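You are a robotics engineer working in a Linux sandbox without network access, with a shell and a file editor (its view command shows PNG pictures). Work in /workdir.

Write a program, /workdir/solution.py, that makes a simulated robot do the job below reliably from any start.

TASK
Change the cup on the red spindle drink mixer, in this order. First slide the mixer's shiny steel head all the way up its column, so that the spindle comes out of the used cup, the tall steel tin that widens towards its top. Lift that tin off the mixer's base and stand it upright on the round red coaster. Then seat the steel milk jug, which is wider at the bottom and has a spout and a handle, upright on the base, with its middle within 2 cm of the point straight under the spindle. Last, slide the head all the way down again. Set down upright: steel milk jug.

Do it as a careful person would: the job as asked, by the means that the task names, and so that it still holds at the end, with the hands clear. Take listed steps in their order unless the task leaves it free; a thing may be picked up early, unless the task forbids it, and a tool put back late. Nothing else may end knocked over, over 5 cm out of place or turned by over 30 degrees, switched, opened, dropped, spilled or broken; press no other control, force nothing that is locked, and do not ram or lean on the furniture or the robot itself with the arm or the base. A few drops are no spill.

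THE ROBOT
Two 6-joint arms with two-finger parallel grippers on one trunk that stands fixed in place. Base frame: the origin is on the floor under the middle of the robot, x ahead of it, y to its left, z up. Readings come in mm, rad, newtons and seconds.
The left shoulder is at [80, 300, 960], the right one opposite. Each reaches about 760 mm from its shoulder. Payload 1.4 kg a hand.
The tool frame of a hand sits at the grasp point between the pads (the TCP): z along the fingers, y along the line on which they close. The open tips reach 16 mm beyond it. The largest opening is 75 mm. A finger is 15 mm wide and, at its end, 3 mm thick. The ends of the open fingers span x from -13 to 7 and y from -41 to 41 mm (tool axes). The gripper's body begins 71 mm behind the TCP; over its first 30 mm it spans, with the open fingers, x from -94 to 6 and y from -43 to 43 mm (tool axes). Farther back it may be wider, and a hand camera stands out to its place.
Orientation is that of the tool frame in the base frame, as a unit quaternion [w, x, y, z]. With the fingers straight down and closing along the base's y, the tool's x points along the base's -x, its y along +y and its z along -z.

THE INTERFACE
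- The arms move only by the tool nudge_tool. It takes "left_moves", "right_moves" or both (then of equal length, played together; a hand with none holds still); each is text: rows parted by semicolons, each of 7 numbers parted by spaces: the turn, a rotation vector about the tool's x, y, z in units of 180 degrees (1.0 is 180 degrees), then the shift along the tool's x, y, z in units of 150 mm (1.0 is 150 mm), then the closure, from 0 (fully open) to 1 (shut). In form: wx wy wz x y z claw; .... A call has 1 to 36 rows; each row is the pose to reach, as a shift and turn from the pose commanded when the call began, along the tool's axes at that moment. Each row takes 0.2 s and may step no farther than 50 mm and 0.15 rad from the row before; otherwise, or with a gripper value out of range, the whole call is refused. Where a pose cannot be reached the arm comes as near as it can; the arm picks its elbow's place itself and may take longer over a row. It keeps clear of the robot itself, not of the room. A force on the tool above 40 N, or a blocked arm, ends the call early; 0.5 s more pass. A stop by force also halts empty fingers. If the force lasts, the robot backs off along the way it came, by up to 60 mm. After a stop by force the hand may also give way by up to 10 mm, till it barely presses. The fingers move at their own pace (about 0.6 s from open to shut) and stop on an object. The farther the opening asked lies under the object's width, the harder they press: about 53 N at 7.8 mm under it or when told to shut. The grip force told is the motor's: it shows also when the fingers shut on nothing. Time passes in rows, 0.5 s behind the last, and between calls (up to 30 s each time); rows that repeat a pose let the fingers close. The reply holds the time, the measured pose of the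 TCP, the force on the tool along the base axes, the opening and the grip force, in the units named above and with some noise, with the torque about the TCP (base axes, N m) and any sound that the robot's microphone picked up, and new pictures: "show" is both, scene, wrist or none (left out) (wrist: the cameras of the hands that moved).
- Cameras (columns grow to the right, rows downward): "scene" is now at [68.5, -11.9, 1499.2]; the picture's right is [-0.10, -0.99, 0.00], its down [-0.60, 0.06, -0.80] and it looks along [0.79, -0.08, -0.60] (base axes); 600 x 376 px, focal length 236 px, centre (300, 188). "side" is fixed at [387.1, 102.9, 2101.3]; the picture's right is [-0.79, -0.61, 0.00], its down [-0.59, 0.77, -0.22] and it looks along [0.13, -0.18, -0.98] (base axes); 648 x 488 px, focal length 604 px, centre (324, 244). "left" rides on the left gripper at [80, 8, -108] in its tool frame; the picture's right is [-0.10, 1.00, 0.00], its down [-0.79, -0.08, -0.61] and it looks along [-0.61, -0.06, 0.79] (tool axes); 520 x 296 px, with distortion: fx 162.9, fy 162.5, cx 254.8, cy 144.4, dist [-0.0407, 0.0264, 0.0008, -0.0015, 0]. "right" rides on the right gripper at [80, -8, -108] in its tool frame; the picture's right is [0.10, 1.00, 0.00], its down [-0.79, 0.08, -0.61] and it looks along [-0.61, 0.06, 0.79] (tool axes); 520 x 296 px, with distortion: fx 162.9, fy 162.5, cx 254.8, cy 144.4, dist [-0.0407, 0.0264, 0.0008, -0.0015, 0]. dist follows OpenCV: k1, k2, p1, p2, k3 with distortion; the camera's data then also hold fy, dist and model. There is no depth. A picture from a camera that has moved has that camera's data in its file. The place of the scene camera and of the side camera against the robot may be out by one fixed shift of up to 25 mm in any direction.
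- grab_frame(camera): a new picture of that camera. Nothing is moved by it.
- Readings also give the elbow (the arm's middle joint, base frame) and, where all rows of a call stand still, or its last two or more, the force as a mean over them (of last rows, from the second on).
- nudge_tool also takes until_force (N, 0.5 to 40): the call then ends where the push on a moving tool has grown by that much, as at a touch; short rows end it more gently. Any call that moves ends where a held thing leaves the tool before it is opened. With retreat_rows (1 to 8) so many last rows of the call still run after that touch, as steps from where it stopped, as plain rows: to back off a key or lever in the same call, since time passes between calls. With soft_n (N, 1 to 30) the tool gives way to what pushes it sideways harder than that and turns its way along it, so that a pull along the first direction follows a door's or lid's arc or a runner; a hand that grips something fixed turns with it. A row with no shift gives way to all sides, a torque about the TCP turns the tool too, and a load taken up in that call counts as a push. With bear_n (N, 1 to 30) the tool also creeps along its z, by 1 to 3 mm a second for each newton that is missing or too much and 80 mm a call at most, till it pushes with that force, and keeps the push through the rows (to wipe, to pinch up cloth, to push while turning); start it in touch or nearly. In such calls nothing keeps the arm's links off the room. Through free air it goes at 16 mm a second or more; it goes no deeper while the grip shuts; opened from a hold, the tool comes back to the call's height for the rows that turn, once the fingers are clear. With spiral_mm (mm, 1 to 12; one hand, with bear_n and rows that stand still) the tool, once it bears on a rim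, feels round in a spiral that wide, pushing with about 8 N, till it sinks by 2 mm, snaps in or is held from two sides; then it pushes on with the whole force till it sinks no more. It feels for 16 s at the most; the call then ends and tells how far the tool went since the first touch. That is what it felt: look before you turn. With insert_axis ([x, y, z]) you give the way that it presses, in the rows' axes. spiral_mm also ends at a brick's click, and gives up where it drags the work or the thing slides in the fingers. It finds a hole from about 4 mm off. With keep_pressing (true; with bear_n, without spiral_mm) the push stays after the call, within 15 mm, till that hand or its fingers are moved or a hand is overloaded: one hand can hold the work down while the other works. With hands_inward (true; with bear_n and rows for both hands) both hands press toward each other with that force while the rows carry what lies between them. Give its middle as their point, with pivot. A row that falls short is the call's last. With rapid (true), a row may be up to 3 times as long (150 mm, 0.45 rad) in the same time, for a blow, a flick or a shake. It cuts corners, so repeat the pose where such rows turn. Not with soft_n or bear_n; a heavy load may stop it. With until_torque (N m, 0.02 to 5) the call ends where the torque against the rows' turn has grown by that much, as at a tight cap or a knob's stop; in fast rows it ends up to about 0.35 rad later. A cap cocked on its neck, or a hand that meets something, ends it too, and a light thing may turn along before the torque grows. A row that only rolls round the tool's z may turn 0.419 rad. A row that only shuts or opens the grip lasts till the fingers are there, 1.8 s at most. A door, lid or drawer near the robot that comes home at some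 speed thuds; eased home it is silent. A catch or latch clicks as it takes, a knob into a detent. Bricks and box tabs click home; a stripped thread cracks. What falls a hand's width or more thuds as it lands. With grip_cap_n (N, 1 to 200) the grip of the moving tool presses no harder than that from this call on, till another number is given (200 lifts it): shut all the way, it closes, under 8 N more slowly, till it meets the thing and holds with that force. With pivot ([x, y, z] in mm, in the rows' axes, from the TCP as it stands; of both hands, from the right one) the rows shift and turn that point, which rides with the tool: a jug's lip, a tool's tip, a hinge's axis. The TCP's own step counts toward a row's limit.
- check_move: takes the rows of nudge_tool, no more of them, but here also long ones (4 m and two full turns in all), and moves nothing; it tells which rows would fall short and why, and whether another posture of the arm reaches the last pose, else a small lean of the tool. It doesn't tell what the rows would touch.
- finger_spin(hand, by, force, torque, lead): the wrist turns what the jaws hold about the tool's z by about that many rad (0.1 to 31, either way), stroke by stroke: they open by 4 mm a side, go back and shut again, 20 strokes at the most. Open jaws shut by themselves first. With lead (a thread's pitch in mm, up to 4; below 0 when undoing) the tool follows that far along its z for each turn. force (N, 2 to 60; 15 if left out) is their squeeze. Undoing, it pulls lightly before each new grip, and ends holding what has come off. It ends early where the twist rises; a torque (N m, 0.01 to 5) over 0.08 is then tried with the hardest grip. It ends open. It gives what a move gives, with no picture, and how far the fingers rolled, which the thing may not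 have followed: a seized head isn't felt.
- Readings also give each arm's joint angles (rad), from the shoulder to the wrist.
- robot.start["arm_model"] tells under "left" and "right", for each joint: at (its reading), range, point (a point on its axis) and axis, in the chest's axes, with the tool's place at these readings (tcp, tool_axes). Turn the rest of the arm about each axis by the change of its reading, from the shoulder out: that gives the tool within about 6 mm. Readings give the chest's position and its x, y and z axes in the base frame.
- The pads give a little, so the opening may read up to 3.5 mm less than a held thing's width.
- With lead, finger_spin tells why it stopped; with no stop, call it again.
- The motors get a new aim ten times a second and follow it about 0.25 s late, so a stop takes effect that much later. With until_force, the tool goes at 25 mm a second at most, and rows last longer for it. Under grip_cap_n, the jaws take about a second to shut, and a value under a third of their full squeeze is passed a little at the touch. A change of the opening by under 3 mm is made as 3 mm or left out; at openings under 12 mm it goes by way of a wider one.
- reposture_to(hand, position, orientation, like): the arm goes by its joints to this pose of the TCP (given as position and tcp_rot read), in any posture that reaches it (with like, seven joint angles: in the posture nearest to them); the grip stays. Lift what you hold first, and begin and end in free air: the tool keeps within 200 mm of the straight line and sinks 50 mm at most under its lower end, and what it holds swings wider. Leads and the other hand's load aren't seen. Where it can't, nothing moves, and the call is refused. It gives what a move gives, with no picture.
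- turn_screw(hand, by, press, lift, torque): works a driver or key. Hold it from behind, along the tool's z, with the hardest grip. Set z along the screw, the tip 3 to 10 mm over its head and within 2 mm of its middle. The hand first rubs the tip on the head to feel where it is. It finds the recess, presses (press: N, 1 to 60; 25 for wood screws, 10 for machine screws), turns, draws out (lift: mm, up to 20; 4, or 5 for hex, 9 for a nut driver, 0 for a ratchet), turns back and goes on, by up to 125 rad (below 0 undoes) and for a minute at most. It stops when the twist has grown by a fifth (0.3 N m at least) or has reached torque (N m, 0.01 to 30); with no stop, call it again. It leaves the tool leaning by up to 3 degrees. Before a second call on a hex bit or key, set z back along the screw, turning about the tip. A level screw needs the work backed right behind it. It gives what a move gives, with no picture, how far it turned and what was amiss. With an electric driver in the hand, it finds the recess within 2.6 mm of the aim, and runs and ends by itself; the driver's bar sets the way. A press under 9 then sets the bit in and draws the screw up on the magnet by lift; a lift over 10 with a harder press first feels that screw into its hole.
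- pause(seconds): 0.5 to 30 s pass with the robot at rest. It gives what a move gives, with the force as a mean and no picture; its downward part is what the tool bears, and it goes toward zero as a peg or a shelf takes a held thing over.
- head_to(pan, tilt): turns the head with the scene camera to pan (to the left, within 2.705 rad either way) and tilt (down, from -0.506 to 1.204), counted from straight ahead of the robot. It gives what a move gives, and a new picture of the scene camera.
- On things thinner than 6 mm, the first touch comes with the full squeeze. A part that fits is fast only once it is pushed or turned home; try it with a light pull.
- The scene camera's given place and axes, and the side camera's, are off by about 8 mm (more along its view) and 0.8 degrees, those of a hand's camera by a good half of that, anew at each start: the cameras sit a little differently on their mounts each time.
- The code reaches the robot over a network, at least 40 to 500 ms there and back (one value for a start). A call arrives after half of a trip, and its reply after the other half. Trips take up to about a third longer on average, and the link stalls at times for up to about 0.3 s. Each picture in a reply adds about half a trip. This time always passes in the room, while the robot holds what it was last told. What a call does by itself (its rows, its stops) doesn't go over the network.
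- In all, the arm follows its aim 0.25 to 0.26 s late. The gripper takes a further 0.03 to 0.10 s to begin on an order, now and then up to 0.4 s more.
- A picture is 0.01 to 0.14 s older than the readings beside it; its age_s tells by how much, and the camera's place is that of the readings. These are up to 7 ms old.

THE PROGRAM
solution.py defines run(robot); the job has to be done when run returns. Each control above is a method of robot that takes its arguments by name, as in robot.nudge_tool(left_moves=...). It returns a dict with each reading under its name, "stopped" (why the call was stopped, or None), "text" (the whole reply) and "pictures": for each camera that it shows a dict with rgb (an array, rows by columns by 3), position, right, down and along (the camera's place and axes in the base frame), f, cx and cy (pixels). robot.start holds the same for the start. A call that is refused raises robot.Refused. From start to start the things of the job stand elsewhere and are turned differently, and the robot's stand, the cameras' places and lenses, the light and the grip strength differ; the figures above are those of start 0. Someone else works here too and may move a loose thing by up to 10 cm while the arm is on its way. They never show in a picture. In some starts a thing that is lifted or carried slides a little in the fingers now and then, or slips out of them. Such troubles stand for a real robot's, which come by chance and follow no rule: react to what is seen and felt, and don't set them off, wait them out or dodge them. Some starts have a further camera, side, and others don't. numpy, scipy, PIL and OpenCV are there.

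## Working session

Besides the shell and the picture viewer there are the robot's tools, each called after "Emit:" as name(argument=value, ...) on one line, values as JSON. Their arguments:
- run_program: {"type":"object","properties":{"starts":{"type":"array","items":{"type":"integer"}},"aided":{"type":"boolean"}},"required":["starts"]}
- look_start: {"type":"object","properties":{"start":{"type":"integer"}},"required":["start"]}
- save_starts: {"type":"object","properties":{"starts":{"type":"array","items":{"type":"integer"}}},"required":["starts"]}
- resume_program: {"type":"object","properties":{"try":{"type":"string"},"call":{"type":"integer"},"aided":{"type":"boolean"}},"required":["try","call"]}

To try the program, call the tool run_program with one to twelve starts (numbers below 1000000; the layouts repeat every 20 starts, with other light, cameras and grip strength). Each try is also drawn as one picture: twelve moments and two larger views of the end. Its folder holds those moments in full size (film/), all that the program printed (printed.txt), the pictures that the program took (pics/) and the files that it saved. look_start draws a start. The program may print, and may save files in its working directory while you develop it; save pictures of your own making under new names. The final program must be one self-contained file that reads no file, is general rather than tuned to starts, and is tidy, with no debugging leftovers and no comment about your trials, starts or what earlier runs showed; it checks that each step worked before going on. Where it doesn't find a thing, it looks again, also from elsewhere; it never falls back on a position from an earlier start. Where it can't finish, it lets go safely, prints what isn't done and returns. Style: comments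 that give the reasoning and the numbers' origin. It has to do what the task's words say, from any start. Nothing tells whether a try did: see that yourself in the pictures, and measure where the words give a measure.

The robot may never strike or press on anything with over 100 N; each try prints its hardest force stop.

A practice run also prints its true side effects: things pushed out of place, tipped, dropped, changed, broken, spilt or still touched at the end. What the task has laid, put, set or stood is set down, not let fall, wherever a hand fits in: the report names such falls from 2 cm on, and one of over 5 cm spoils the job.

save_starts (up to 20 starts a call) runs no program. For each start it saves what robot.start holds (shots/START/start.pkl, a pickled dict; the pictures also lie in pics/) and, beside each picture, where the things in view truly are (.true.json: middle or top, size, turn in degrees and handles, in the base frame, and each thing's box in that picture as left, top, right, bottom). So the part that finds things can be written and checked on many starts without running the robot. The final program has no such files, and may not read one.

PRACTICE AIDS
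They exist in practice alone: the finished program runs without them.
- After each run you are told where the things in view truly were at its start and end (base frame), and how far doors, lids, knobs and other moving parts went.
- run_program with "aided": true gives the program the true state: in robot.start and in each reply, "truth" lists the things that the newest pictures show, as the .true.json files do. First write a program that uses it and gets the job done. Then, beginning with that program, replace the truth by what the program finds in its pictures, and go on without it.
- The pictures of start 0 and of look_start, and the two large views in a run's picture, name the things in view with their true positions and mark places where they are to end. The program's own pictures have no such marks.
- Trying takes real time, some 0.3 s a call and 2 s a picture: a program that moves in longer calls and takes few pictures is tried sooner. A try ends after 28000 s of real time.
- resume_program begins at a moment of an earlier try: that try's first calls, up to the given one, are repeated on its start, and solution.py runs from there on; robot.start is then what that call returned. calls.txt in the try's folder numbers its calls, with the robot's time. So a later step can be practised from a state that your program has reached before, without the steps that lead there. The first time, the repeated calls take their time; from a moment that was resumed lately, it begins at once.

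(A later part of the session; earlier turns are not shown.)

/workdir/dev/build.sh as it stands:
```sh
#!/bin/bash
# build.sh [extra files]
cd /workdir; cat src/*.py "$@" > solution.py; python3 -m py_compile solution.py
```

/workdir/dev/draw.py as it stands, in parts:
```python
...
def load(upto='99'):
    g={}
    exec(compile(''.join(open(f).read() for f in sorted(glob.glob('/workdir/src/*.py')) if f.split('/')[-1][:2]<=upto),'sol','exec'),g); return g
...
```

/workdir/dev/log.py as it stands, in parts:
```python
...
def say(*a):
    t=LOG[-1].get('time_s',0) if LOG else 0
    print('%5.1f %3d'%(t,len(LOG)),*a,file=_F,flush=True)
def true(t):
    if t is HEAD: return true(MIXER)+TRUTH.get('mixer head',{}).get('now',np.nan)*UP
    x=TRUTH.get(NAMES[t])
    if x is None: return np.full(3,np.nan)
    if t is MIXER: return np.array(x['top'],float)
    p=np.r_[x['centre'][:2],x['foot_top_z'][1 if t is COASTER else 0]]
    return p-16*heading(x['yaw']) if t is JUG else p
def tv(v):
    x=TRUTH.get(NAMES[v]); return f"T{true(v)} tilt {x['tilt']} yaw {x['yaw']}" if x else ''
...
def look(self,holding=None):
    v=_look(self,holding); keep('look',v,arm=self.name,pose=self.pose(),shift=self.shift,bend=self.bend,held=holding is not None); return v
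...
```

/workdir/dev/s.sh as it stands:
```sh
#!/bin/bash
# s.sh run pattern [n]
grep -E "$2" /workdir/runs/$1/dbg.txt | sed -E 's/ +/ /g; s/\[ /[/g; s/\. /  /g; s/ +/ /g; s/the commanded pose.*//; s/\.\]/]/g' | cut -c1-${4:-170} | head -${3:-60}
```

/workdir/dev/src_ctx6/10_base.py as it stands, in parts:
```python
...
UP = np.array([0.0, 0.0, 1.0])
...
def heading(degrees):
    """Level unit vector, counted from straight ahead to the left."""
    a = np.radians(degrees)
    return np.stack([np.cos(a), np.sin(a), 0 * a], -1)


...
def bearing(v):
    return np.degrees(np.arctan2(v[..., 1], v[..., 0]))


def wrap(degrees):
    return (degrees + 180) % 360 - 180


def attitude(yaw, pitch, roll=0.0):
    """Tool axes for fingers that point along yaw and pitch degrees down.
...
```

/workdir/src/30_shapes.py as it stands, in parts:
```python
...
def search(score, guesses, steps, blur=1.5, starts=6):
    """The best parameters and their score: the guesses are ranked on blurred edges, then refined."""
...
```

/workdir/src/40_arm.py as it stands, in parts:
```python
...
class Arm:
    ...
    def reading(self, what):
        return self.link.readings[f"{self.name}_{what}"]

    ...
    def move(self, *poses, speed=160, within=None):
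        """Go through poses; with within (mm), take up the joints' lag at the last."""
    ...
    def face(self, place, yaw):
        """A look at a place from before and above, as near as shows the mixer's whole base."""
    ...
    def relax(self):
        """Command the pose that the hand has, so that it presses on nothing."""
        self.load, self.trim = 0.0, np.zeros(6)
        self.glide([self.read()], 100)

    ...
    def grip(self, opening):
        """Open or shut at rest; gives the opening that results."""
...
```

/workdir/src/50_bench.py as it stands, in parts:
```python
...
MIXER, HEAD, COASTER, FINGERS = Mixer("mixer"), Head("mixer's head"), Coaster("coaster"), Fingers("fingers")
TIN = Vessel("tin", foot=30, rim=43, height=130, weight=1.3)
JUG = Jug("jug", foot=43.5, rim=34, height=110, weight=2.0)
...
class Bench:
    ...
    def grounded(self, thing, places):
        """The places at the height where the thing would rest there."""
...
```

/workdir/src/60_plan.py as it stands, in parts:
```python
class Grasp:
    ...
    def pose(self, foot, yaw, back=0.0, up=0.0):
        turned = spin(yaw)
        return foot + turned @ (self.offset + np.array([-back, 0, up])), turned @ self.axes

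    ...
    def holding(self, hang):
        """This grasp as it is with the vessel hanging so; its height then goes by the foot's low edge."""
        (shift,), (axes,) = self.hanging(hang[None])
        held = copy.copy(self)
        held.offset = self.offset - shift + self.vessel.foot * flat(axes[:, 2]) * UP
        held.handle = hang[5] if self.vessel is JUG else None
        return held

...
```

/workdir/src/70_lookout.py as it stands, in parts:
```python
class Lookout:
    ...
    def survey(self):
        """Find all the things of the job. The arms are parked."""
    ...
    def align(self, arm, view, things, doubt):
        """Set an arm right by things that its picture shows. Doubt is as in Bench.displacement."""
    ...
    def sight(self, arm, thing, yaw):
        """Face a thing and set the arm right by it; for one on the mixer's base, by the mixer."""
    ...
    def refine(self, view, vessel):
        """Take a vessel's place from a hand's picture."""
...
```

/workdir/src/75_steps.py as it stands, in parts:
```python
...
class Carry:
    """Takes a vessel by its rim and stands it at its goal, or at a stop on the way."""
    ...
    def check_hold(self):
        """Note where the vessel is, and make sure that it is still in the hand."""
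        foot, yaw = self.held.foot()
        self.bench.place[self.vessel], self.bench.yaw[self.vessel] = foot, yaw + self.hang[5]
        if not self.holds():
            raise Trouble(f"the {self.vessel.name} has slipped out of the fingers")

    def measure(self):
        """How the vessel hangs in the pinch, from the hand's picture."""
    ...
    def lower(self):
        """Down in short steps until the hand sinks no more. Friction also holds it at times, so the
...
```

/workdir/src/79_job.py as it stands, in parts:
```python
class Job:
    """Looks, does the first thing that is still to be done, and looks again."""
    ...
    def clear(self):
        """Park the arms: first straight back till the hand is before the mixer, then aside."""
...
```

```bash
cd /workdir; cp -r src dev/src_ctx7; cat > dev/e9.py <<'E'


class Clasp(Grasp):
    def __init__(self, arm, pitch, h):
        self.arm, self.vessel, self.side, self.pitch = arm, JUG, 0, pitch
        self.axes = attitude(0, pitch)
        self.offset = np.array([4.0, 0, h]); self.handle=None; self.depth=15
    def usual_hang(self, handle):
        return np.array([0,0,0,0,0,handle],float)

def _exp(job):
    b,lo=job.bench,job.lookout
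    job.clear(); lo.survey()
    arm=job.arms[1]
    rng=np.random.default_rng(int(abs(b.place[JUG][0]*100+b.place[TIN][1]*7)))
    for k in range(5):
        try:
            pitch=[15,25,20,10,30][k]; h=rng.choice([92,98,104])
            c=Carry.__new__(Carry); c.lookout,c.bench,c.vessel,c.goal=lo,b,JUG,MIXER
            c.arm=arm; c.grasp=c.held=g=Clasp(arm,pitch,h)
            c.yaw=yaw=float(np.clip(bearing(b.place[JUG]-arm.shoulder),-30,30)-rng.choice([0,10,20,30]))
            say('TRIAL pitch',pitch,'h',h,'yaw',yaw,tv(JUG))
            lo.sight(arm,JUG,yaw)
            foot=b.place[JUG]
            arm.move(g.pose(foot,yaw,back=55,up=40),within=6)
            lo.align(arm,arm.look(),[JUG],(4,5,4))
            s,co=np.sin(np.radians(pitch)),np.cos(np.radians(pitch))
            arm.move(g.pose(foot,yaw,back=42*co,up=42*s),within=2,speed=60)
            say('X pre',tv(JUG))
            arm.move(g.pose(foot,yaw),within=2.5,speed=40)
            say('X in',tv(JUG))
            op=arm.grip(0)
            say('X shut',op,tv(JUG))
            c.hang=g.usual_hang(wrap(b.yaw[JUG]-yaw)); c.held=g.holding(c.hang); arm.load=JUG.weight
            arm.move(g.pose(foot+25*UP,yaw),within=6,speed=40)
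            say('X up',arm.reading('opening'),tv(JUG))
            c.holds=lambda: arm.reading('opening')>55 and arm.claw==1
            c.check_hold(); c.measure()
            say('X est',c.held.foot()[0]-b.place[MIXER]+true(MIXER),tv(JUG))
            aim=foot+np.array([rng.uniform(-15,15),rng.uniform(-15,15),0]); y2=yaw-b.yaw[JUG]
            arm.move(c.held.pose(aim+12*UP,y2),within=2.5,speed=50); c.check_hold()
            say('X over',aim-b.place[MIXER]+true(MIXER),tv(JUG))
            c.lower(); say('X down',tv(JUG))
            b.place[JUG]=b.grounded(JUG,b.place[JUG])
            arm.relax(); say('X relax',tv(JUG))
            arm.grip(75); say('X open',tv(JUG))
            place,axes=arm.pose(); back=-heading(y2)
            arm.move((place+15*back+22*UP,axes),(place+70*back+35*UP,axes),speed=50)
            say('X out',tv(JUG))
            lo.refine(arm.face(b.place[JUG],y2),JUG)
        except Trouble as e:
            say('X trouble',e)
            arm.relax(); arm.grip(75); job.clear(); lo.survey()
    job.clear()
Job.run=lambda self:(_exp(self),[])[1]
E
dev/build.sh dev/log.py dev/e9.py
```

```text
(no output)
```

Emit:
run_program(starts=[101,103,84,87,93,96], aided=true)

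```text
start 101: the program ran to its end; ended at 218 s after 137 calls; force stops 0; side effects: none; picture: runs/021_start101/film.png
truly, at the start (base frame, mm): mixer head middle [684.0, -190.0, 1215.0], slid to -0.0 (shut 0.0, open 120.0); mixing tin middle [670.0, -190.0, 985.0], turned 0.0 degrees; cork coaster middle [673.0, 238.0, 902.0], turned -86.0 degrees; steel milk jug middle [531.0, 51.0, 955.0], turned 0.0 degrees; drink mixer base top [670.0, -190.0, 920.0], turned -90.0 degrees; mixer spindle middle [670.0, -190.0, 1038.0], turned to 0.0 degrees (shut 0.0, open 360.0); drink mixer middle [705.0, -190.0, 1116.0], turned -90.0 degrees; rocks glass middle [780.0, 210.0, 943.0], turned 0.0 degrees; garnish drawer middle [692.0, 24.0, 751.0], slid to 0.0 (shut 0.0, open 400.0); rocks glass middle [800.0, 430.0, 943.0], turned 0.0 degrees
truly, at the end (base frame, mm): mixer head middle [684.0, -190.0, 1215.0], slid to -0.0 (shut 0.0, open 120.0); mixing tin middle [670.0, -190.0, 985.0], turned 0.0 degrees; cork coaster middle [673.0, 238.0, 902.0], turned -86.0 degrees; steel milk jug middle [555.0, 57.0, 955.0], turned 0.0 degrees; drink mixer base top [670.0, -190.0, 920.0], turned -90.0 degrees; mixer spindle middle [670.0, -190.0, 1038.0], turned to 0.0 degrees (shut 0.0, open 360.0)
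truly, parts that move: mixer head slides from 0 (shut) to 120 (open) mm: -0 at the start, -0 to -0 on the way, -0 at the end; mixer spindle turns from 0 (shut) to 360 (open) degrees: 0 at the start, 0 to 0 on the way, 0 at the end; garnish drawer slides from 0 (shut) to 400 (open) mm: 0 at the start, 0 to 0 on the way, 0 at the end
Done.

start 103: the program ran to its end; ended at 171 s after 92 calls; force stops 0; side effects: none; picture: runs/021_start103/film.png
truly, at the start (base frame, mm): mixer head middle [684.0, -240.0, 1215.0], slid to -0.0 (shut 0.0, open 120.0); mixing tin middle [670.0, -240.0, 985.0], turned 0.0 degrees; cork coaster middle [535.0, 252.0, 902.0], turned -80.0 degrees; steel milk jug middle [594.0, 44.0, 955.0], turned 0.0 degrees; drink mixer base top [670.0, -240.0, 920.0], turned -90.0 degrees; mixer spindle middle [670.0, -240.0, 1038.0], turned to 0.0 degrees (shut 0.0, open 360.0); mixer speed knob middle [760.0, -295.0, 933.0], turned to 0.0 degrees (shut 0.0, open 120.0); drink mixer middle [705.0, -240.0, 1116.0], turned -90.0 degrees; rocks glass middle [780.0, 160.0, 943.0], turned 0.0 degrees; rocks glass middle [800.0, 380.0, 943.0], turned 0.0 degrees; garnish drawer middle [692.0, -26.0, 751.0], slid to 0.0 (shut 0.0, open 400.0)
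truly, at the end (base frame, mm): mixer head middle [684.0, -240.0, 1215.0], slid to -0.0 (shut 0.0, open 120.0); mixing tin middle [670.0, -240.0, 985.0], turned 0.0 degrees; cork coaster middle [535.0, 252.0, 902.0], turned -80.0 degrees; steel milk jug middle [627.0, 100.0, 955.0], turned -1.0 degrees; drink mixer base top [670.0, -240.0, 920.0], turned -90.0 degrees; mixer spindle middle [670.0, -240.0, 1038.0], turned to 0.0 degrees (shut 0.0, open 360.0)
truly, parts that move: mixer head slides from 0 (shut) to 120 (open) mm: -0 at the start, -0 to -0 on the way, -0 at the end; mixer spindle turns from 0 (shut) to 360 (open) degrees: 0 at the start, 0 to 0 on the way, 0 at the end; mixer speed knob turns from 0 (shut) to 120 (open) degrees: 0 at the start, 0 to 0 on the way, 0 at the end; garnish drawer slides from 0 (shut) to 400 (open) mm: 0 at the start, 0 to 0 on the way, 0 at the end; press ram slides from 0 (shut) to 75 (open) mm: -0 at the start, -0 to -0 on the way, -0 at the end
Done.

start 84: the program ran to its end; ended at 162 s after 84 calls; force stops 0; side effects: none; picture: runs/021_start84/film.png
truly, at the start (base frame, mm): mixer head middle [684.0, -190.0, 1215.0], slid to -0.0 (shut 0.0, open 120.0); mixing tin middle [670.0, -190.0, 985.0], turned 0.0 degrees; cork coaster middle [549.0, 314.0, 902.0], turned 12.0 degrees; steel milk jug middle [531.0, 86.0, 955.0], turned 0.0 degrees; drink mixer base top [670.0, -190.0, 920.0], turned -90.0 degrees; mixer spindle middle [670.0, -190.0, 1038.0], turned to 0.0 degrees (shut 0.0, open 360.0); mixer speed knob middle [760.0, -245.0, 933.0], turned to 0.0 degrees (shut 0.0, open 120.0); drink mixer middle [705.0, -190.0, 1116.0], turned -90.0 degrees; rocks glass middle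 [780.0, 210.0, 943.0], turned 0.0 degrees; garnish drawer middle [692.0, 24.0, 751.0], slid to 0.0 (shut 0.0, open 400.0); rocks glass middle [800.0, 430.0, 943.0], turned 0.0 degrees
truly, at the end (base frame, mm): mixer head middle [684.0, -190.0, 1215.0], slid to -0.0 (shut 0.0, open 120.0); mixing tin middle [670.0, -190.0, 985.0], turned 0.0 degrees; cork coaster middle [549.0, 314.0, 902.0], turned 12.0 degrees; steel milk jug middle [532.0, 98.0, 955.0], turned 2.0 degrees; drink mixer base top [670.0, -190.0, 920.0], turned -90.0 degrees; mixer spindle middle [670.0, -190.0, 1038.0], turned to 0.0 degrees (shut 0.0, open 360.0)
truly, parts that move: mixer head slides from 0 (shut) to 120 (open) mm: -0 at the start, -0 to -0 on the way, -0 at the end; mixer spindle turns from 0 (shut) to 360 (open) degrees: 0 at the start, 0 to 0 on the way, 0 at the end; mixer speed knob turns from 0 (shut) to 120 (open) degrees: 0 at the start, 0 to 0 on the way, 0 at the end; garnish drawer slides from 0 (shut) to 400 (open) mm: 0 at the start, 0 to 0 on the way, 0 at the end
Done.

start 87: the program ran to its end; ended at 190 s after 111 calls; force stops 0; side effects: none; picture: runs/021_start87/film.png
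truly, at the start (base frame, mm): mixer head middle [684.0, -190.0, 1215.0], slid to -0.0 (shut 0.0, open 120.0); mixing tin middle [670.0, -190.0, 985.0], turned 0.0 degrees; cork coaster middle [596.0, 265.0, 902.0], turned 166.0 degrees; steel milk jug middle [615.0, 88.0, 955.0], turned 0.0 degrees; drink mixer base top [670.0, -190.0, 920.0], turned -90.0 degrees; mixer spindle middle [670.0, -190.0, 1038.0], turned to 0.0 degrees (shut 0.0, open 360.0); mixer speed knob middle [760.0, -245.0, 933.0], turned to 0.0 degrees (shut 0.0, open 120.0); drink mixer middle [705.0, -190.0, 1116.0], turned -90.0 degrees; rocks glass middle [780.0, 210.0, 943.0], turned 0.0 degrees; garnish drawer middle [692.0, 24.0, 751.0], slid to 0.0 (shut 0.0, open 400.0); rocks glass middle [800.0, 430.0, 943.0], turned 0.0 degrees
truly, at the end (base frame, mm): mixer head middle [684.0, -190.0, 1215.0], slid to -0.0 (shut 0.0, open 120.0); mixing tin middle [670.0, -190.0, 985.0], turned 0.0 degrees; cork coaster middle [596.0, 265.0, 902.0], turned 166.0 degrees; steel milk jug middle [610.0, 90.0, 955.0], turned 6.0 degrees; drink mixer base top [670.0, -190.0, 920.0], turned -90.0 degrees; mixer spindle middle [670.0, -190.0, 1038.0], turned to 0.0 degrees (shut 0.0, open 360.0)
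truly, parts that move: mixer head slides from 0 (shut) to 120 (open) mm: -0 at the start, -0 to -0 on the way, -0 at the end; mixer spindle turns from 0 (shut) to 360 (open) degrees: 0 at the start, 0 to 0 on the way, 0 at the end; mixer speed knob turns from 0 (shut) to 120 (open) degrees: 0 at the start, 0 to 0 on the way, 0 at the end; garnish drawer slides from 0 (shut) to 400 (open) mm: 0 at the start, 0 to 0 on the way, 0 at the end; press ram slides from 0 (shut) to 75 (open) mm: -0 at the start, -0 to -0 on the way, -0 at the end
Done.

start 93: the program ran to its end; ended at 208 s after 102 calls; force stops 0; side effects: none; picture: runs/021_start93/film.png
truly, at the start (base frame, mm): mixer head middle [684.0, -290.0, 1215.0], slid to -0.0 (shut 0.0, open 120.0); mixing tin middle [670.0, -290.0, 985.0], turned 0.0 degrees; cork coaster middle [535.0, 203.0, 902.0], turned 24.0 degrees; steel milk jug middle [641.0, -43.0, 955.0], turned 0.0 degrees; drink mixer base top [670.0, -290.0, 920.0], turned -90.0 degrees; mixer spindle middle [670.0, -290.0, 1038.0], turned to 0.0 degrees (shut 0.0, open 360.0); drink mixer middle [705.0, -290.0, 1116.0], turned -90.0 degrees; mixer speed knob middle [760.0, -345.0, 933.0], turned to 0.0 degrees (shut 0.0, open 120.0); garnish drawer middle [692.0, -76.0, 751.0], slid to 0.0 (shut 0.0, open 400.0); rocks glass middle [800.0, 330.0, 943.0], turned 0.0 degrees; rocks glass middle [780.0, 110.0, 943.0], turned 0.0 degrees; lime half middle [795.0, -100.0, 926.0], turned 0.0 degrees
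truly, at the end (base frame, mm): mixer head middle [684.0, -290.0, 1215.0], slid to -0.0 (shut 0.0, open 120.0); mixing tin middle [670.0, -290.0, 985.0], turned 0.0 degrees; cork coaster middle [535.0, 203.0, 902.0], turned 24.0 degrees; steel milk jug middle [609.0, -22.0, 955.0], turned 17.0 degrees; drink mixer base top [670.0, -290.0, 920.0], turned -90.0 degrees; mixer spindle middle [670.0, -290.0, 1038.0], turned to 0.0 degrees (shut 0.0, open 360.0)
truly, parts that move: mixer head slides from 0 (shut) to 120 (open) mm: -0 at the start, -0 to -0 on the way, -0 at the end; mixer spindle turns from 0 (shut) to 360 (open) degrees: 0 at the start, 0 to 0 on the way, 0 at the end; mixer speed knob turns from 0 (shut) to 120 (open) degrees: 0 at the start, 0 to 0 on the way, 0 at the end; garnish drawer slides from 0 (shut) to 400 (open) mm: 0 at the start, 0 to 0 on the way, 0 at the end; press ram slides from 0 (shut) to 75 (open) mm: -0 at the start, -0 to -0 on the way, -0 at the end
Done.

start 96: the program ran to its end; ended at 203 s after 133 calls; force stops 0; side effects: none; picture: runs/021_start96/film.png
truly, at the start (base frame, mm): mixer head middle [734.0, -240.0, 1215.0], slid to -0.0 (shut 0.0, open 120.0); mixing tin middle [720.0, -240.0, 985.0], turned 0.0 degrees; cork coaster middle [588.0, 240.0, 902.0], turned 40.0 degrees; steel milk jug middle [619.0, 11.0, 955.0], turned 0.0 degrees; drink mixer base top [720.0, -240.0, 920.0], turned -90.0 degrees; mixer spindle middle [720.0, -240.0, 1038.0], turned to 0.0 degrees (shut 0.0, open 360.0); drink mixer middle [755.0, -240.0, 1116.0], turned -90.0 degrees
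truly, at the end (base frame, mm): mixer head middle [734.0, -240.0, 1215.0], slid to -0.0 (shut 0.0, open 120.0); mixing tin middle [720.0, -240.0, 985.0], turned 0.0 degrees; cork coaster middle [588.0, 240.0, 902.0], turned 40.0 degrees; steel milk jug middle [636.0, 17.0, 955.0], turned -1.0 degrees; drink mixer base top [720.0, -240.0, 920.0], turned -90.0 degrees; mixer spindle middle [720.0, -240.0, 1038.0], turned to 0.0 degrees (shut 0.0, open 360.0)
truly, parts that move: mixer head slides from 0 (shut) to 120 (open) mm: -0 at the start, -0 to -0 on the way, -0 at the end; mixer spindle turns from 0 (shut) to 360 (open) degrees: 0 at the start, 0 to 0 on the way, 0 at the end; garnish drawer slides from 0 (shut) to 400 (open) mm: 0 at the start, 0 to 0 on the way, 0 at the end; press ram slides from 0 (shut) to 75 (open) mm: -0 at the start, -0 to -0 on the way, -0 at the end
Done.
```

```bash
cd /workdir; cat > dev/p2.py <<'E'
import re,sys,glob,numpy as np
def nums(s): return np.array([float(x) for x in re.findall(r'-?\d+\.?\d*',s)])
def T(s):
    return [(nums(a),float(b),float(c)) for a,b,c in re.findall(r'T\[([^\]]*)\] tilt (-?[\d.]+) yaw (-?[\d.]+)',s)][-1]
for d in sorted(glob.glob(f'runs/{sys.argv[1]}_start*')):
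    out=''
    for l in open(d+'/dbg.txt'):
        if 'TRIAL' in l:
            if out: print(out)
            w=l.split(); yaw=float(w[8]); last=T(l); out=f"{d[14:]:4s} p{w[4]} h{w[6]:3s} rel{last[2]-yaw:4.0f}"
            c,s=np.cos(np.radians(yaw)),np.sin(np.radians(yaw)); R=np.array([[c,s,0],[-s,c,0],[0,0,1]])
        elif ' X ' in l:
            k=l.split(' X ')[1].split()
            if k[0]=='trouble': out+=' TROUBLE '+' '.join(k[1:9]); continue
            t=T(l); dd=R@(t[0]-last[0])
            if k[0] in('est','over'):
                e=R@(t[0]-nums(re.search(r'\[([^\]]*)\]',l).group(1))); out+=f" |{k[0]} {e[0]:.0f},{e[1]:.0f},{e[2]:.0f}"
            else:
                op=f"({k[1]})" if k[0] in('shut','up') else ''
                if op or abs(dd[:2]).max()>1.5 or t[1]>1 or abs(t[2]-last[2])>2: out+=f" |{k[0]}{op} {dd[0]:.0f},{dd[1]:.0f} t{t[1]:.0f} y{t[2]-last[2]:.0f}"
            last=t
    print(out)
E
python3 dev/p2.py 021
```

```text
101  p15 h92  rel -10 |shut(71.8) 0,1 t0 y0 |up(71.8) 1,-0 t0 y0 |est 3,2,-3 |over 5,2,14 |down 1,1 t2 y0 |relax 0,0 t2 y0
101  p25 h98  rel -14 |shut(71.0) 0,1 t0 y0 |up(71.0) -2,1 t0 y0 |est -4,3,-8 |over -5,2,-1 |down 4,1 t1 y0
101  p20 h92  rel -21 |shut(71.8) 0,0 t0 y0 |up(71.8) 1,-0 t0 y0 |est -3,0,-1 |over -3,3,11 |down -2,-2 t2 y0
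101  p10 h98  rel  -8 |shut(71.0) 0,1 t0 y0 |up(71.0) 1,-0 t1 y0 |est -1,4,-1 |over 0,3,13 |down 2,2 t2 y0 |relax 0,0 t2 y0
101  p30 h92  rel -29 |shut(71.4) 0,1 t0 y1 |up(71.4) 1,0 t0 y0 |est -8,10,0 |over -8,9,11
103  p15 h104 rel -10 |shut(69.9) 0,0 t0 y0 |up(69.9) 1,-0 t0 y0 |est 6,-4,-5 |over 8,-10,9 |down 2,3 t1 y0
103  p25 h98  rel  -6 TROUBLE the right arm was stopped: out of reach
103  p20 h104 rel -36 |shut(69.1) 0,-1 t0 y0 |up(69.1) 0,0 t1 y0 |est 6,-6,-3 |over 4,-7,8 |down 2,-1 t1 y0
103  p10 h92  rel -18 TROUBLE the right hand's camera doesn't show the jug
103  p30 h92  rel -28 TROUBLE the right hand is held up 22 mm
84   p15 h92  rel   0 TROUBLE the right arm was stopped: out of reach
84   p25 h98  rel -30 TROUBLE the right hand's camera doesn't show the jug
84   p20 h104 rel   0 TROUBLE the right arm was stopped: out of reach
84   p10 h104 rel -10 |shut(70.1) 0,0 t0 y0 |up(70.1) 1,1 t1 y0 |est 11,-3,-2 |over 10,-3,10
84   p30 h92  rel -30 |shut(71.0) 0,1 t0 y0 |up(71.0) 1,0 t0 y0 |est 7,4,-2 |over 7,3,12 |down 3,1 t0 y1
87   p15 h104 rel -30 |in 11,4 t0 y13 |shut(70.2) -0,1 t0 y1 TROUBLE the right arm was stopped: stopped in row
87   p25 h104 rel  -8 |shut(69.5) -1,1 t0 y0 |up(69.5) -0,-1 t0 y1 |est 2,6,-6 |over -1,2,0
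87   p20 h98  rel  -4 |in 2,0 t0 y2 |shut(70.9) 0,1 t0 y0 TROUBLE the right arm was stopped: stopped in row
87   p10 h98  rel -20 |shut(70.6) 0,0 t0 y0 |up(70.6) -0,-1 t0 y0 |est 18,5,-2 |over 18,2,10 |down 3,1 t2 y-1 |relax -0,-0 t2 y1 |out -5,2 t0 y9
87   p30 h98  rel  -6 TROUBLE the right hand is held up 11 mm
93   p15 h98  rel -25 TROUBLE the right hand's camera doesn't show the jug
93   p25 h98  rel   5 |shut(70.6) -0,1 t0 y0 |up(70.6) -1,-2 t0 y0 |est 6,4,-2 |over 4,7,10
93   p20 h104 rel -17 |shut(70.3) -0,-1 t0 y0 |up(70.3) 0,0 t0 y0 |est 10,-1,-1 |over 9,3,13 |down 2,-1 t1 y0
93   p10 h92  rel  13 TROUBLE the right hand's camera doesn't show the jug
93   p30 h98  rel  11 |shut(70.4) 1,2 t0 y0 |up(70.4) 0,-1 t1 y0 |est -2,0,5 |over -3,-2,14 |out -3,-1 t0 y4
96   p15 h92  rel -30 |shut(72.1) 0,-1 t0 y0 |up(72.1) 0,0 t1 y0 |est -2,-4,-3 |over -3,-1,13 |down 2,-0 t2 y0 |relax 0,0 t2 y0
96   p25 h92  rel -19 |shut(71.4) 1,-0 t0 y0 |up(71.4) -1,0 t1 y0 |est 1,2,-5 |over 1,1,8 |down 2,-1 t0 y0 |out -4,-0 t0 y6
96   p20 h104 rel   3 |shut(70.4) 0,0 t0 y0 |up(70.4) 0,1 t1 y0 |est 9,6,-1 |over 8,4,9
96   p10 h98  rel  -4 |shut(70.7) 0,1 t0 y0 |up(70.7) 1,-1 t0 y0 |est 5,11,-2 |over 4,9,10
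96   p30 h104 rel   1 |shut(70.0) 0,0 t0 y0 |up(70.0) -2,-0 t0 y0 |est 4,18,-2 |over 4,13,8
```

```bash
cd /workdir; dev/s.sh 021_start87 '.' 200 210 | grep -v YAW | sed -n '2,16p;38,50p;78,95p'; dev/s.sh 021_start93 '.' 200 210 | grep -v YAW | sed -n '2,12p'; dev/s.sh 021_start103 '.' 200 210 | grep -v YAW | tail -22
```

```text
 8.4 5 find jug 0 [607.5 73 900 ] 0.44 err [-3 1.6 0 ] T[599 88 900] tilt 0 yaw 0.0
 8.4 5 find coaster 0 [606.5 253 905 ] 0.40 err [-1 4.6 0 ] T[596 265 905] tilt 0 yaw 166.0
 8.4 5 SURVEY frame [11.5 -16.6 0 ] yaw 0.5 lift 0 tin [686.5 -209 ] e[5 -2.4] jug [607.5 73 ] e[-3 1.6] coaster [606.5 253 ] e[-1 4.6] jugyaw 0
 8.4 5 TRIAL pitch 15 h 104 yaw 30.0 T[599 88 900] tilt 0 yaw 0.0
 16.6 7 find jug 30 [586.5 97.5 900 ] 0.38 err [-24 26.1 0 ] T[599 88 900] tilt 0 yaw 0.0
 16.6 7 disp ['jug'] [-19.9 25.9 -1.5] 0.37
 16.6 7 find jug 110 [586.5 97.5 900 ] 0.38 err [-24 26.1 0 ] T[599 88 900] tilt 0 yaw 0.0
 16.6 7 align right shift [-19.9 25.9 -1.5] bend [0.4 4.5 0.1] true shift [-11.4 10.9 -1.5] mount [-0.5 0.8 -4.5]
 21.3 10 disp ['jug'] [0.3 4.3 9.2] 0.25
 21.3 10 find jug 110 [565.5 -19.5 900 ] 0.27 err [-45 -90.9 0 ] T[599 88 900] tilt 0 yaw 0.0
 21.3 10 align right shift [-19.6 30.2 7.7] bend [0.2 5 0.5] true shift [-11.1 15.2 7.7] mount [-0.4 0.6 -4.8]
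 25.0 12 X pre T[599 88 900] tilt 0 yaw 0.0
 27.0 13 !! MOVED steel milk jug [7 13 0] yaw 13.0 tilt 0 L [-316.1 292.3 154.1] R [-14.9 23 86.4]
 31.1 17 X in T[606.4 97.4 900 ] tilt 0 yaw 13.0
 32.7 18 grip 0 70.2 59.3 T[670 -190 920] tilt 0 yaw 0.0 T[605.5 98.1 900 ] tilt 0 yaw 14.0
 75.1 40 !! MOVED steel milk jug [11 -8 -15] yaw 6.0 tilt 0 L [-316.1 280.4 133.8] R [-0.9 6.6 57.2]
 79.6 44 check_hold foot [609.1 92.6 908 ] op 69.5 trim [6.7 9.2 -0.1] T[608.1 94.6 900 ] tilt 1 yaw 5.0
 79.6 44 X over [610.1 93.2 900 ] T[608.1 94.6 900 ] tilt 1 yaw 5.0
 80.6 45 check_hold foot [608.5 91.8 907.4] op 69.5 trim [6.7 9.2 -0.1] T[608.1 94.6 900 ] tilt 1 yaw 5.0
 81.6 46 check_hold foot [609.2 92.5 907 ] op 69.5 trim [6.7 9.2 -0.1] T[609.1 95.6 900 ] tilt 1 yaw 5.0
 81.6 46 X down T[609.1 95.6 900 ] tilt 1 yaw 5.0
 82.6 47 X relax T[609.1 95.6 900 ] tilt 1 yaw 5.0
 84.2 48 grip 75 74.9 0.1 T[670 -190 920] tilt 0 yaw 0.0 T[609.1 95.6 900 ] tilt 0 yaw 5.0
 84.2 48 X open T[609.1 95.6 900 ] tilt 0 yaw 5.0
 87.0 49 X out T[608.1 95.3 900 ] tilt 0 yaw 6.0
 89.2 51 find jug 45 [608.7 67.8 900 ] 0.35 err [-10.9 -10.9 0 ] T[608.1 95.3 900 ] tilt 0 yaw 6.0
 89.2 51 TRIAL pitch 20 h 98 yaw 10.0 T[608.1 95.3 900 ] tilt 0 yaw 6.0
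 91.9 53 find jug 30 [614.2 66.8 900 ] 0.38 err [-5.4 -11.9 0 ] T[608.1 95.3 900 ] tilt 0 yaw 6.0
144.3 82 !! MOVED steel milk jug [-2 -2 -10] yaw 10.0 tilt 0 L [-325.1 282.4 123.8] R [-22.9 3.7 61.8]
144.3 82 X up 70.6 T[606.2 93.2 920 ] tilt 0 yaw 10.0
144.3 82 check_hold foot [597 83.8 922.3] op 70.6 trim [-1.7 -2.4 8.8] T[606.2 93.2 920 ] tilt 0 yaw 10.0
144.3 83 HANG [-4 0.5 1.5 -0.8 0.5 -18.6] bend [-0.1 5.3 0.9] handle 11 T[606.2 93.2 920 ] tilt 0 yaw 10.0
144.3 83 X est [592.7 80.1 922.3] T[606.2 93.2 920 ] tilt 0 yaw 10.0
150.5 84 !! MOVED steel milk jug [-7 -9 -1] yaw -4.0 tilt 1 L [-323.1 284.4 133.8] R [-31.3 0 68.8]
151.5 85 !! MOVED steel milk jug [-1 5 -7] yaw -4.0 tilt 1 L [-316.1 293.4 134.8] R [-24.8 15 62.1]
152.6 86 check_hold foot [582.9 82.8 913.1] op 70.6 trim [-1.4 3.7 -3.7] T[598 93.1 910 ] tilt 1 yaw -4.0
152.6 86 X over [583.1 82.5 900 ] T[598 93.1 910 ] tilt 1 yaw -4.0
153.7 87 check_hold foot [583.5 83.6 910.2] op 70.6 trim [-1.4 3.7 -3.7] T[599 94.1 907 ] tilt 1 yaw -4.0
154.7 88 check_hold foot [583.9 84.8 907.9] op 70.6 trim [-1.4 3.7 -3.7] T[599 95.1 904 ] tilt 1 yaw -4.0
155.7 89 check_hold foot [584.2 84.8 903.3] op 70.6 trim [-1.4 3.7 -3.7] T[599 95.1 900 ] tilt 1 yaw -4.0
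156.7 90 check_hold foot [585.5 85.9 903.2] op 70.6 trim [-1.4 3.7 -3.7] T[600.1 95.4 899 ] tilt 2 yaw -5.0
156.7 90 X down T[600.1 95.4 899 ] tilt 2 yaw -5.0
157.8 91 X relax T[600 95.1 899 ] tilt 2 yaw -4.0
159.4 92 grip 75 74.9 0.0 T[670 -190 920] tilt 0 yaw 0.0 T[600.1 96.4 900 ] tilt 0 yaw -5.0
159.4 92 X open T[600.1 96.4 900 ] tilt 0 yaw -5.0
162.0 93 X out T[595 95.9 900 ] tilt 0 yaw 4.0
 9.8 5 find jug 0 [620.5 -40.5 900 ] 0.40 err [-2.1 -2.9 0 ] T[625 -43 900] tilt 0 yaw 0.0
 9.8 5 find coaster 0 [534 201.5 905 ] 0.45 err [1.4 -6.9 0 ] T[535 203 905] tilt 0 yaw 24.0
 9.8 5 SURVEY frame [-2.4 5.4 0 ] yaw 0.0 lift 0 tin [668.5 -285.5] e[0.9 -0.9] jug [620.5 -40.5] e[-2.1 -2.9] coaster [534 201.5] e[1.4 -6.9] jugyaw 6
 9.8 5 TRIAL pitch 15 h 98 yaw 24.82243568569023 T[625 -43 900] tilt 0 yaw 0.0
 16.7 7 find jug 30 [644 -47.5 900 ] 0.40 err [21.4 -9.9 0 ] T[625 -43 900] tilt 0 yaw 0.0
 16.7 7 disp ['jug'] [25.6 -6.1 -1.4] 0.42
 16.7 7 find jug 110 [644 -47.5 900 ] 0.40 err [21.4 -9.9 0 ] T[625 -43 900] tilt 0 yaw 0.0
 16.7 7 align right shift [25.6 -6.1 -1.4] bend [0.4 -4.3 -2.6] true shift [21.1 -3.6 -1.4] mount [0.2 -3.5 -5.5]
 21.7 9 disp ['jug'] [6.6 2.7 -2.8] 0.19
 21.7 9 find jug 110 [656.5 -16.5 900 ] 0.27 err [33.9 21.1 0 ] T[625 -43 900] tilt 0 yaw 0.0
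 21.7 9 !! TROUBLE in align the right hand's camera doesn't show the jug where it stood
125.6 70 find jug 30 [558.9 38.1 900 ] 0.38 err [-13.2 -2.7 0 ] T[584 40.4 900 ] tilt 0 yaw 2.0
125.6 70 disp ['jug'] [-0.2 -2.3 -2.3] 0.38
125.6 70 align right shift [31.9 1 -0.8] bend [1 -2.5 -1.4] true shift [9.8 2.7 -0.8] mount [0.8 1 -4.2]
129.3 71 !! MOVED steel milk jug [33 65 0] yaw 2.0 tilt 0 L [-301 338.4 153.5] R [-60.9 -14.9 76.8]
130.5 73 disp ['jug'] [0.3 2.8 7.9] 0.07
130.5 73 find jug 110 [597.4 105.6 900 ] 0.26 err [-7.7 -0.2 0 ] T[617 105.4 900 ] tilt 0 yaw 2.0
130.5 73 !! TROUBLE in align the right hand's camera doesn't show the jug where it stood
130.5 73 X trouble the right hand's camera doesn't show the jug where it stood
134.5 75 grip 75 75.1 0.1 T[670 -240 920] tilt 0 yaw 0.0 T[617 105.4 900 ] tilt 0 yaw 2.0
141.3 78 find jug 0 [601 109.5 900 ] 0.41 err [-4.1 3.7 0 ] T[617 105.4 900 ] tilt 0 yaw 2.0
141.3 78 SURVEY frame [-11.9 0.4 0 ] yaw 0.5 lift 0 tin [663.5 -242.5] e[5.4 -2.9] jug [601 109.5] e[-4.1 3.7] coaster [521 257.5] e[-2.1 5.1] jugyaw 2
141.3 78 TRIAL pitch 30 h 92 yaw 30.0 T[617 105.4 900 ] tilt 0 yaw 2.0
147.0 80 find jug 30 [600 108.5 900 ] 0.33 err [-5.1 2.7 0 ] T[617 105.4 900 ] tilt 0 yaw 2.0
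147.0 80 disp ['jug'] [-5.2 -3.8 2.8] 0.35
147.0 80 align right shift [26.7 -2.8 2 ] bend [0.8 -2.5 -1.6] true shift [10.7 1.3 2 ] mount [0.8 1 -4.1]
151.7 83 disp ['jug'] [0.2 -0.4 -1 ] 0.18
151.7 83 align right shift [26.9 -3.2 1 ] bend [1.2 -1.9 -0.7] true shift [10.9 0.8 1 ] mount [0.8 1 -4 ]
154.6 84 X pre T[617 105.4 900 ] tilt 0 yaw 2.0
160.4 87 X trouble the right hand is held up 22 mm from its aim
163.2 89 grip 75 75.1 0.0 T[670 -240 920] tilt 0 yaw 0.0 T[616 102.7 900 ] tilt 0 yaw 1.0
170.8 92 SURVEY frame [-11.9 0.4 0 ] yaw 0.5 lift 0 tin [663.5 -242.5] e[5.4 -2.9] jug [601 109.5] e[1.9 8.8] coaster [521 257.5] e[-2.1 5.1] jugyaw -4
170.8 92 END tin [135 -492] jug axis [-59 340.3] box [-43 340] worst 345.4 head -0.0 cpu 32
```

```bash
cd /workdir; grep -E '!! call|trouble' runs/021_start87/dbg.txt | cut -c1-260; python3 - <<'E'
import pickle,numpy as np
np.set_printoptions(precision=1,suppress=True,linewidth=200)
def show(run,a,b):
    L=pickle.load(open(f'runs/{run}/log.pkl','rb')); print(run)
    for i in range(a-1,b):
        r=L[i]; j=[t for t in r.get('truth',[]) if 'jug' in t['name']]
        print(i+1,r['time_s'],r['control'],r.get('right_position'),'cmd',r.get('command',[None])[0],'F',r.get('right_contact_force'),r['right_opening'],r['right_gripper_force'],j and (j[0]['centre'],j[0]['tilt'],j[0]['yaw']),r['right_joint angles'][4])
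show('021_start87',17,21); show('021_start103',83,88)
E
grep -n 'held up' runs/021_start87/dbg.txt | cut -c1-100; tail -12 runs/021_start87/dbg.txt | cut -c1-170
```

```text
 35.6  19 !! call nudge_tool stopped in row 8 (right hand): the held thing left the tool; the commanded pose is now the measured one []
 35.6  19 X trouble the right arm was stopped: stopped in row 8 (right hand): the held thing left the tool; the commanded pose is now the measured one
106.5  61 !! call nudge_tool stopped in row 8 (right hand): the held thing left the tool; the commanded pose is now the measured one []
106.5  61 X trouble the right arm was stopped: stopped in row 8 (right hand): the held thing left the tool; the commanded pose is now the measured one
180.6 106 X trouble the right hand is held up 11 mm from its aim
021_start87
17 31.1 nudge_tool [598.5, 108.0, 1027.3] cmd [ 599.1  109.8 1017.9] F [0.1, 0.1, 2.2] 74.9 0.0 ([622.0, 101.0, 955.0], 0, 13.0) -0.209
18 32.7 nudge_tool [598.3, 108.3, 1027.1] cmd [ 599.1  109.8 1017.9] F [-2.9, -2.3, 0.1] 70.2 59.3 ([621.0, 102.0, 955.0], 0, 14.0) -0.208
19 35.6 nudge_tool [600.8, 110.8, 1052.4] cmd [ 600.8  110.8 1052.4] F [0.1, 0.3, -0.2] 0.0 40.8 ([616.0, 100.0, 955.0], 0, 12.0) -0.138
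20 36.6 nudge_tool [600.8, 110.8, 1052.5] cmd [ 600.8  110.8 1052.4] F [-0.3, -0.5, 0.1] 0.0 41.2 ([616.0, 100.0, 955.0], 0, 12.0) -0.138
21 38.4 nudge_tool [601.0, 110.9, 1053.8] cmd [ 600.8  110.8 1052.4] F [-0.7, -0.8, 0.3] 74.9 0.0 ([616.0, 100.0, 955.0], 0, 12.0) -0.143
021_start103
83 151.7 grab [578.2, 79.7, 1025.6] cmd None F [-7.5, -4.4, -2.3] 75.1 0.1 ([633.0, 106.0, 955.0], 0, 2.0) 0.534
84 154.6 nudge_tool [596.8, 86.9, 1007.8] cmd [ 601.2   90.6 1002.1] F [-6.9, -4.6, -2.0] 75.1 0.0 ([633.0, 106.0, 955.0], 0, 2.0) 0.538
85 156.7 nudge_tool [611.5, 94.8, 982.9] cmd [615.9  96.4 973.5] F [-4.4, -3.3, 0.3] 75.1 0.1 ([633.0, 106.0, 955.0], 0, 2.0) 0.518
86 158.5 nudge_tool [612.4, 94.8, 980.6] cmd [615.9  93.6 970.5] F [-0.7, 0.4, 0.8] 75.1 0.1 ([633.0, 106.0, 955.0], 0, 2.0) 0.506
87 160.4 nudge_tool [610.2, 94.6, 980.6] cmd [609.6  94.9 972. ] F [0.3, 0.6, -0.2] 75.1 0.0 ([632.0, 103.0, 955.0], 0, 1.0) 0.513
88 161.7 nudge_tool [610.3, 93.3, 980.6] cmd [610.2  94.6 980.6] F [-1.0, -1.2, -1.6] 75.1 0.1 ([632.0, 103.0, 955.0], 0, 1.0) 0.454
115:180.6 106 X trouble the right hand is held up 11 mm from its aim
166.1  97   YAW -3 margin 0.061 T[595.   95.9 900. ] tilt 0 yaw 4.0
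166.1  97   disp ['jug'] [ 3.6 -0.9 -0.4] 0.37
166.1  97   align right shift [-14.2  30.5   6. ] bend [0.6 4.7 0.3] true shift [-11.3   2.9   6. ] mount [-0.5  0.8 -5. ]
169.7  99   disp ['jug'] [0.5 2.7 6. ] 0.23
169.7  99   find jug 110 [618.   79.8 900. ] 0.23 err [11.5  0.5  0. ] T[595.   95.9 900. ] tilt 0 yaw 4.0
169.7  99   align right shift [-13.7  33.1  12. ] bend [0.9 5.  0.6] true shift [-10.7   5.5  12. ] mount [-0.5  0.8 -5. ]
172.7 101 X pre T[595.   95.9 900. ] tilt 0 yaw 4.0
180.6 106 X trouble the right hand is held up 11 mm from its aim
183.2 108   grip 75 74.9 0.0 T[ 670. -190.  920.] tilt 0 yaw 0.0 T[595.   88.9 900. ] tilt 0 yaw 4.0
190.1 111   YAW -9 margin 0.067 T[594.1  88.3 900. ] tilt 0 yaw 6.0
190.1 111 SURVEY frame [ 11.5 -16.6   0. ] yaw 0.5 lift 0 tin [ 686.5 -209. ] e[ 5.  -2.4] jug [598.   68.3] e[-7.6 -3.4] coaster [606.5 253. ] e[-1.   4.6] jugyaw -9
190.1 111 END tin [  74. -455.] jug axis [-75.9 278.3] box [-60. 280.] worst 288.5 head -0.0 cpu 35
```

```bash
cd /workdir; for s in 101 103 84 87 93 96; do echo $s; grep -E 'TRIAL|HANG|disp|X shut|X trouble' runs/021_start$s/dbg.txt | sed -E 's/ +/ /g; s/T\[.*//; s/bend.*//; s/^ ?[0-9.]+ [0-9]+//; s/\[.jug.\]//; s/yaw.*//' | cut -c1-50 | tr '\n' ' ' | sed 's/TRIAL/\nTRIAL/g'; echo; done
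```

```text
101
 
TRIAL pitch 15 h 92   disp  [ -0. -20.1 1.4] 0.44  disp  [-0.8 -0.2 -0.4] 0.39  X shut 71.8   HANG [ 0. 1. 2.5 -1. 0.5 -13. ]   
TRIAL pitch 25 h 98   disp  [-1.6 -2.2 -0.4] 0.44  disp  [-0.4 3.7 -2.4] 0.30  X shut 71.0   HANG [ 1. 1.8 3.5 -0.5 0.5 -12.8]   
TRIAL pitch 20 h 92   disp  [-1. -3.1 4.8] 0.43  disp  [-3.4 1.7 -0.5] 0.32  X shut 71.8   HANG [ -0.5 1. 3. 0.2 0. -21.5]   
TRIAL pitch 10 h 98   disp  [-0.3 -1.1 -1.4] 0.46  disp  [0. 3.1 0.9] 0.40  X shut 71.0   HANG [ 0. 0.2 4. -0.2 1. -13.1]   
TRIAL pitch 30 h 92   disp  [-5.3 -1. -1. ] 0.38  disp  [-0. 2.4 1.7] 0.16  X shut 71.4   HANG [ 1. 1. -3. -1.2 0.5 -25.4]  
103
 
TRIAL pitch 15 h 104   disp  [25.3 -4.6 -1.8] 0.38  disp  [2.4 4. 3. ] 0.28  X shut 69.9   HANG [ 0.5 1. 3.5 0.5 2. -12. ]   
TRIAL pitch 25 h 98   X trouble the right arm was stopped: out of reach  
TRIAL pitch 20 h 104   disp  [ 5.5 5.1 -6.2] 0.35  disp  [-1. -1.2 6.5] 0.22  X shut 69.1   HANG [ -2. -0.2 4. 1. 0. -42.2]   
TRIAL pitch 10 h 92   disp  [-0.2 -2.3 -2.3] 0.38  disp  [0.3 2.8 7.9] 0.07  X trouble the right hand's camera doesn't show th  
TRIAL pitch 30 h 92   disp  [-5.2 -3.8 2.8] 0.35  disp  [ 0.2 -0.4 -1. ] 0.18  X trouble the right hand is held up 22 mm from it 
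84
 
TRIAL pitch 15 h 92   X trouble the right arm was stopped: out of reach  
TRIAL pitch 25 h 98   disp  [-4.8 10.5 3.3] 0.34  disp  [ 4.9 2.5 -2.6] 0.13  X trouble the right hand's camera doesn't show th  
TRIAL pitch 20 h 104   X trouble the right arm was stopped: out of reach  
TRIAL pitch 10 h 104   disp  [ 0.4 -3. 1.2] 0.42  disp  [1.2 6.9 2.1] 0.27  X shut 70.1   HANG [ 1. 0.2 2. 0.8 3. -14. ]   
TRIAL pitch 30 h 92   disp  [-0.9 1.2 -6.4] 0.35  disp  [-0.2 5.2 3.4] 0.20  X shut 71.0   HANG [ -2. -1.8 1. -0.2 0.5 -29. ]  
87
 
TRIAL pitch 15 h 104   disp  [-19.9 25.9 -1.5] 0.37  disp  [0.3 4.3 9.2] 0.25  X shut 70.2   X trouble the right arm was stopped: stopped in r  
TRIAL pitch 25 h 104   disp  [-3.1 -1.7 -3.8] 0.43  disp  [3.5 2.5 1.8] 0.29  X shut 69.5   HANG [ 3.5 1.8 4.5 -0.5 0.5 -11. ]   
TRIAL pitch 20 h 98   disp  [ 5.2 -1.1 0.5] 0.38  disp  [1.3 3.3 0.6] 0.37  X shut 70.9   X trouble the right arm was stopped: stopped in r  
TRIAL pitch 10 h 98   disp  [-4.3 0.3 -3.1] 0.40  disp  [-0.8 -2.3 2.8] 0.26  X shut 70.6   HANG [ -4. 0.5 1.5 -0.8 0.5 -18.6]   
TRIAL pitch 30 h 98   disp  [ 3.6 -0.9 -0.4] 0.37  disp  [0.5 2.7 6. ] 0.23  X trouble the right hand is held up 11 mm from it 
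93
 
TRIAL pitch 15 h 98   disp  [25.6 -6.1 -1.4] 0.42  disp  [ 6.6 2.7 -2.8] 0.19  X trouble the right hand's camera doesn't show th  
TRIAL pitch 25 h 98   disp  [ 6.2 -1.3 -1.5] 0.45  disp  [-1.9 0.1 1.6] 0.49  X shut 70.6   HANG [-2. 1.2 4. -1. 1. 6.2]   
TRIAL pitch 20 h 104   disp  [ 1. 1. -0.2] 0.44  disp  [-0.7 0.8 0.1] 0.27  X shut 70.3   HANG [ 0.5 0. 0. 0. 1. -18. ]   
TRIAL pitch 10 h 92   disp  [ 3.6 -3.8 -3.5] 0.39  disp  [ 3. -1.8 -2.1] 0.09  X trouble the right hand's camera doesn't show th  
TRIAL pitch 30 h 98   disp  [-3.7 4.5 -1.3] 0.43  disp  [-2.9 -2.5 10. ] 0.35  X shut 70.4   HANG [ 3. 0.5 -5. 2.8 0. -1.1]  
96
 
TRIAL pitch 15 h 92   disp  [-12.5 -8.9 2.2] 0.39  disp  [-1.9 2.9 0. ] 0.24  X shut 72.1   HANG [ 0. 0.5 1.5 0.8 -3. -31. ]   
TRIAL pitch 25 h 92   disp  [-0.1 -2.2 -0. ] 0.40  disp  [ 4. 3.3 -0.7] 0.35  X shut 71.4   HANG [ 1. 0.2 4. -0.5 0.5 -35. ]   
TRIAL pitch 20 h 104   disp  [ 1.7 0.9 -2.3] 0.41  disp  [-0.3 5.1 3.4] 0.40  X shut 70.4   HANG [0. 1. 4.5 0.2 2.5 4.4]   
TRIAL pitch 10 h 98   disp  [-3.8 -0.7 -1.8] 0.41  disp  [0. 4.6 3.4] 0.32  X shut 70.7   HANG [-2. 0.8 1.5 -0.2 1. -4.6]   
TRIAL pitch 30 h 104   disp  [ 0.5 3. -4.1] 0.36  disp  [2.5 3.1 3.3] 0.21  X shut 70.0   HANG [-2. 0.2 -1. 0.5 -0.5 4.8]  
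```

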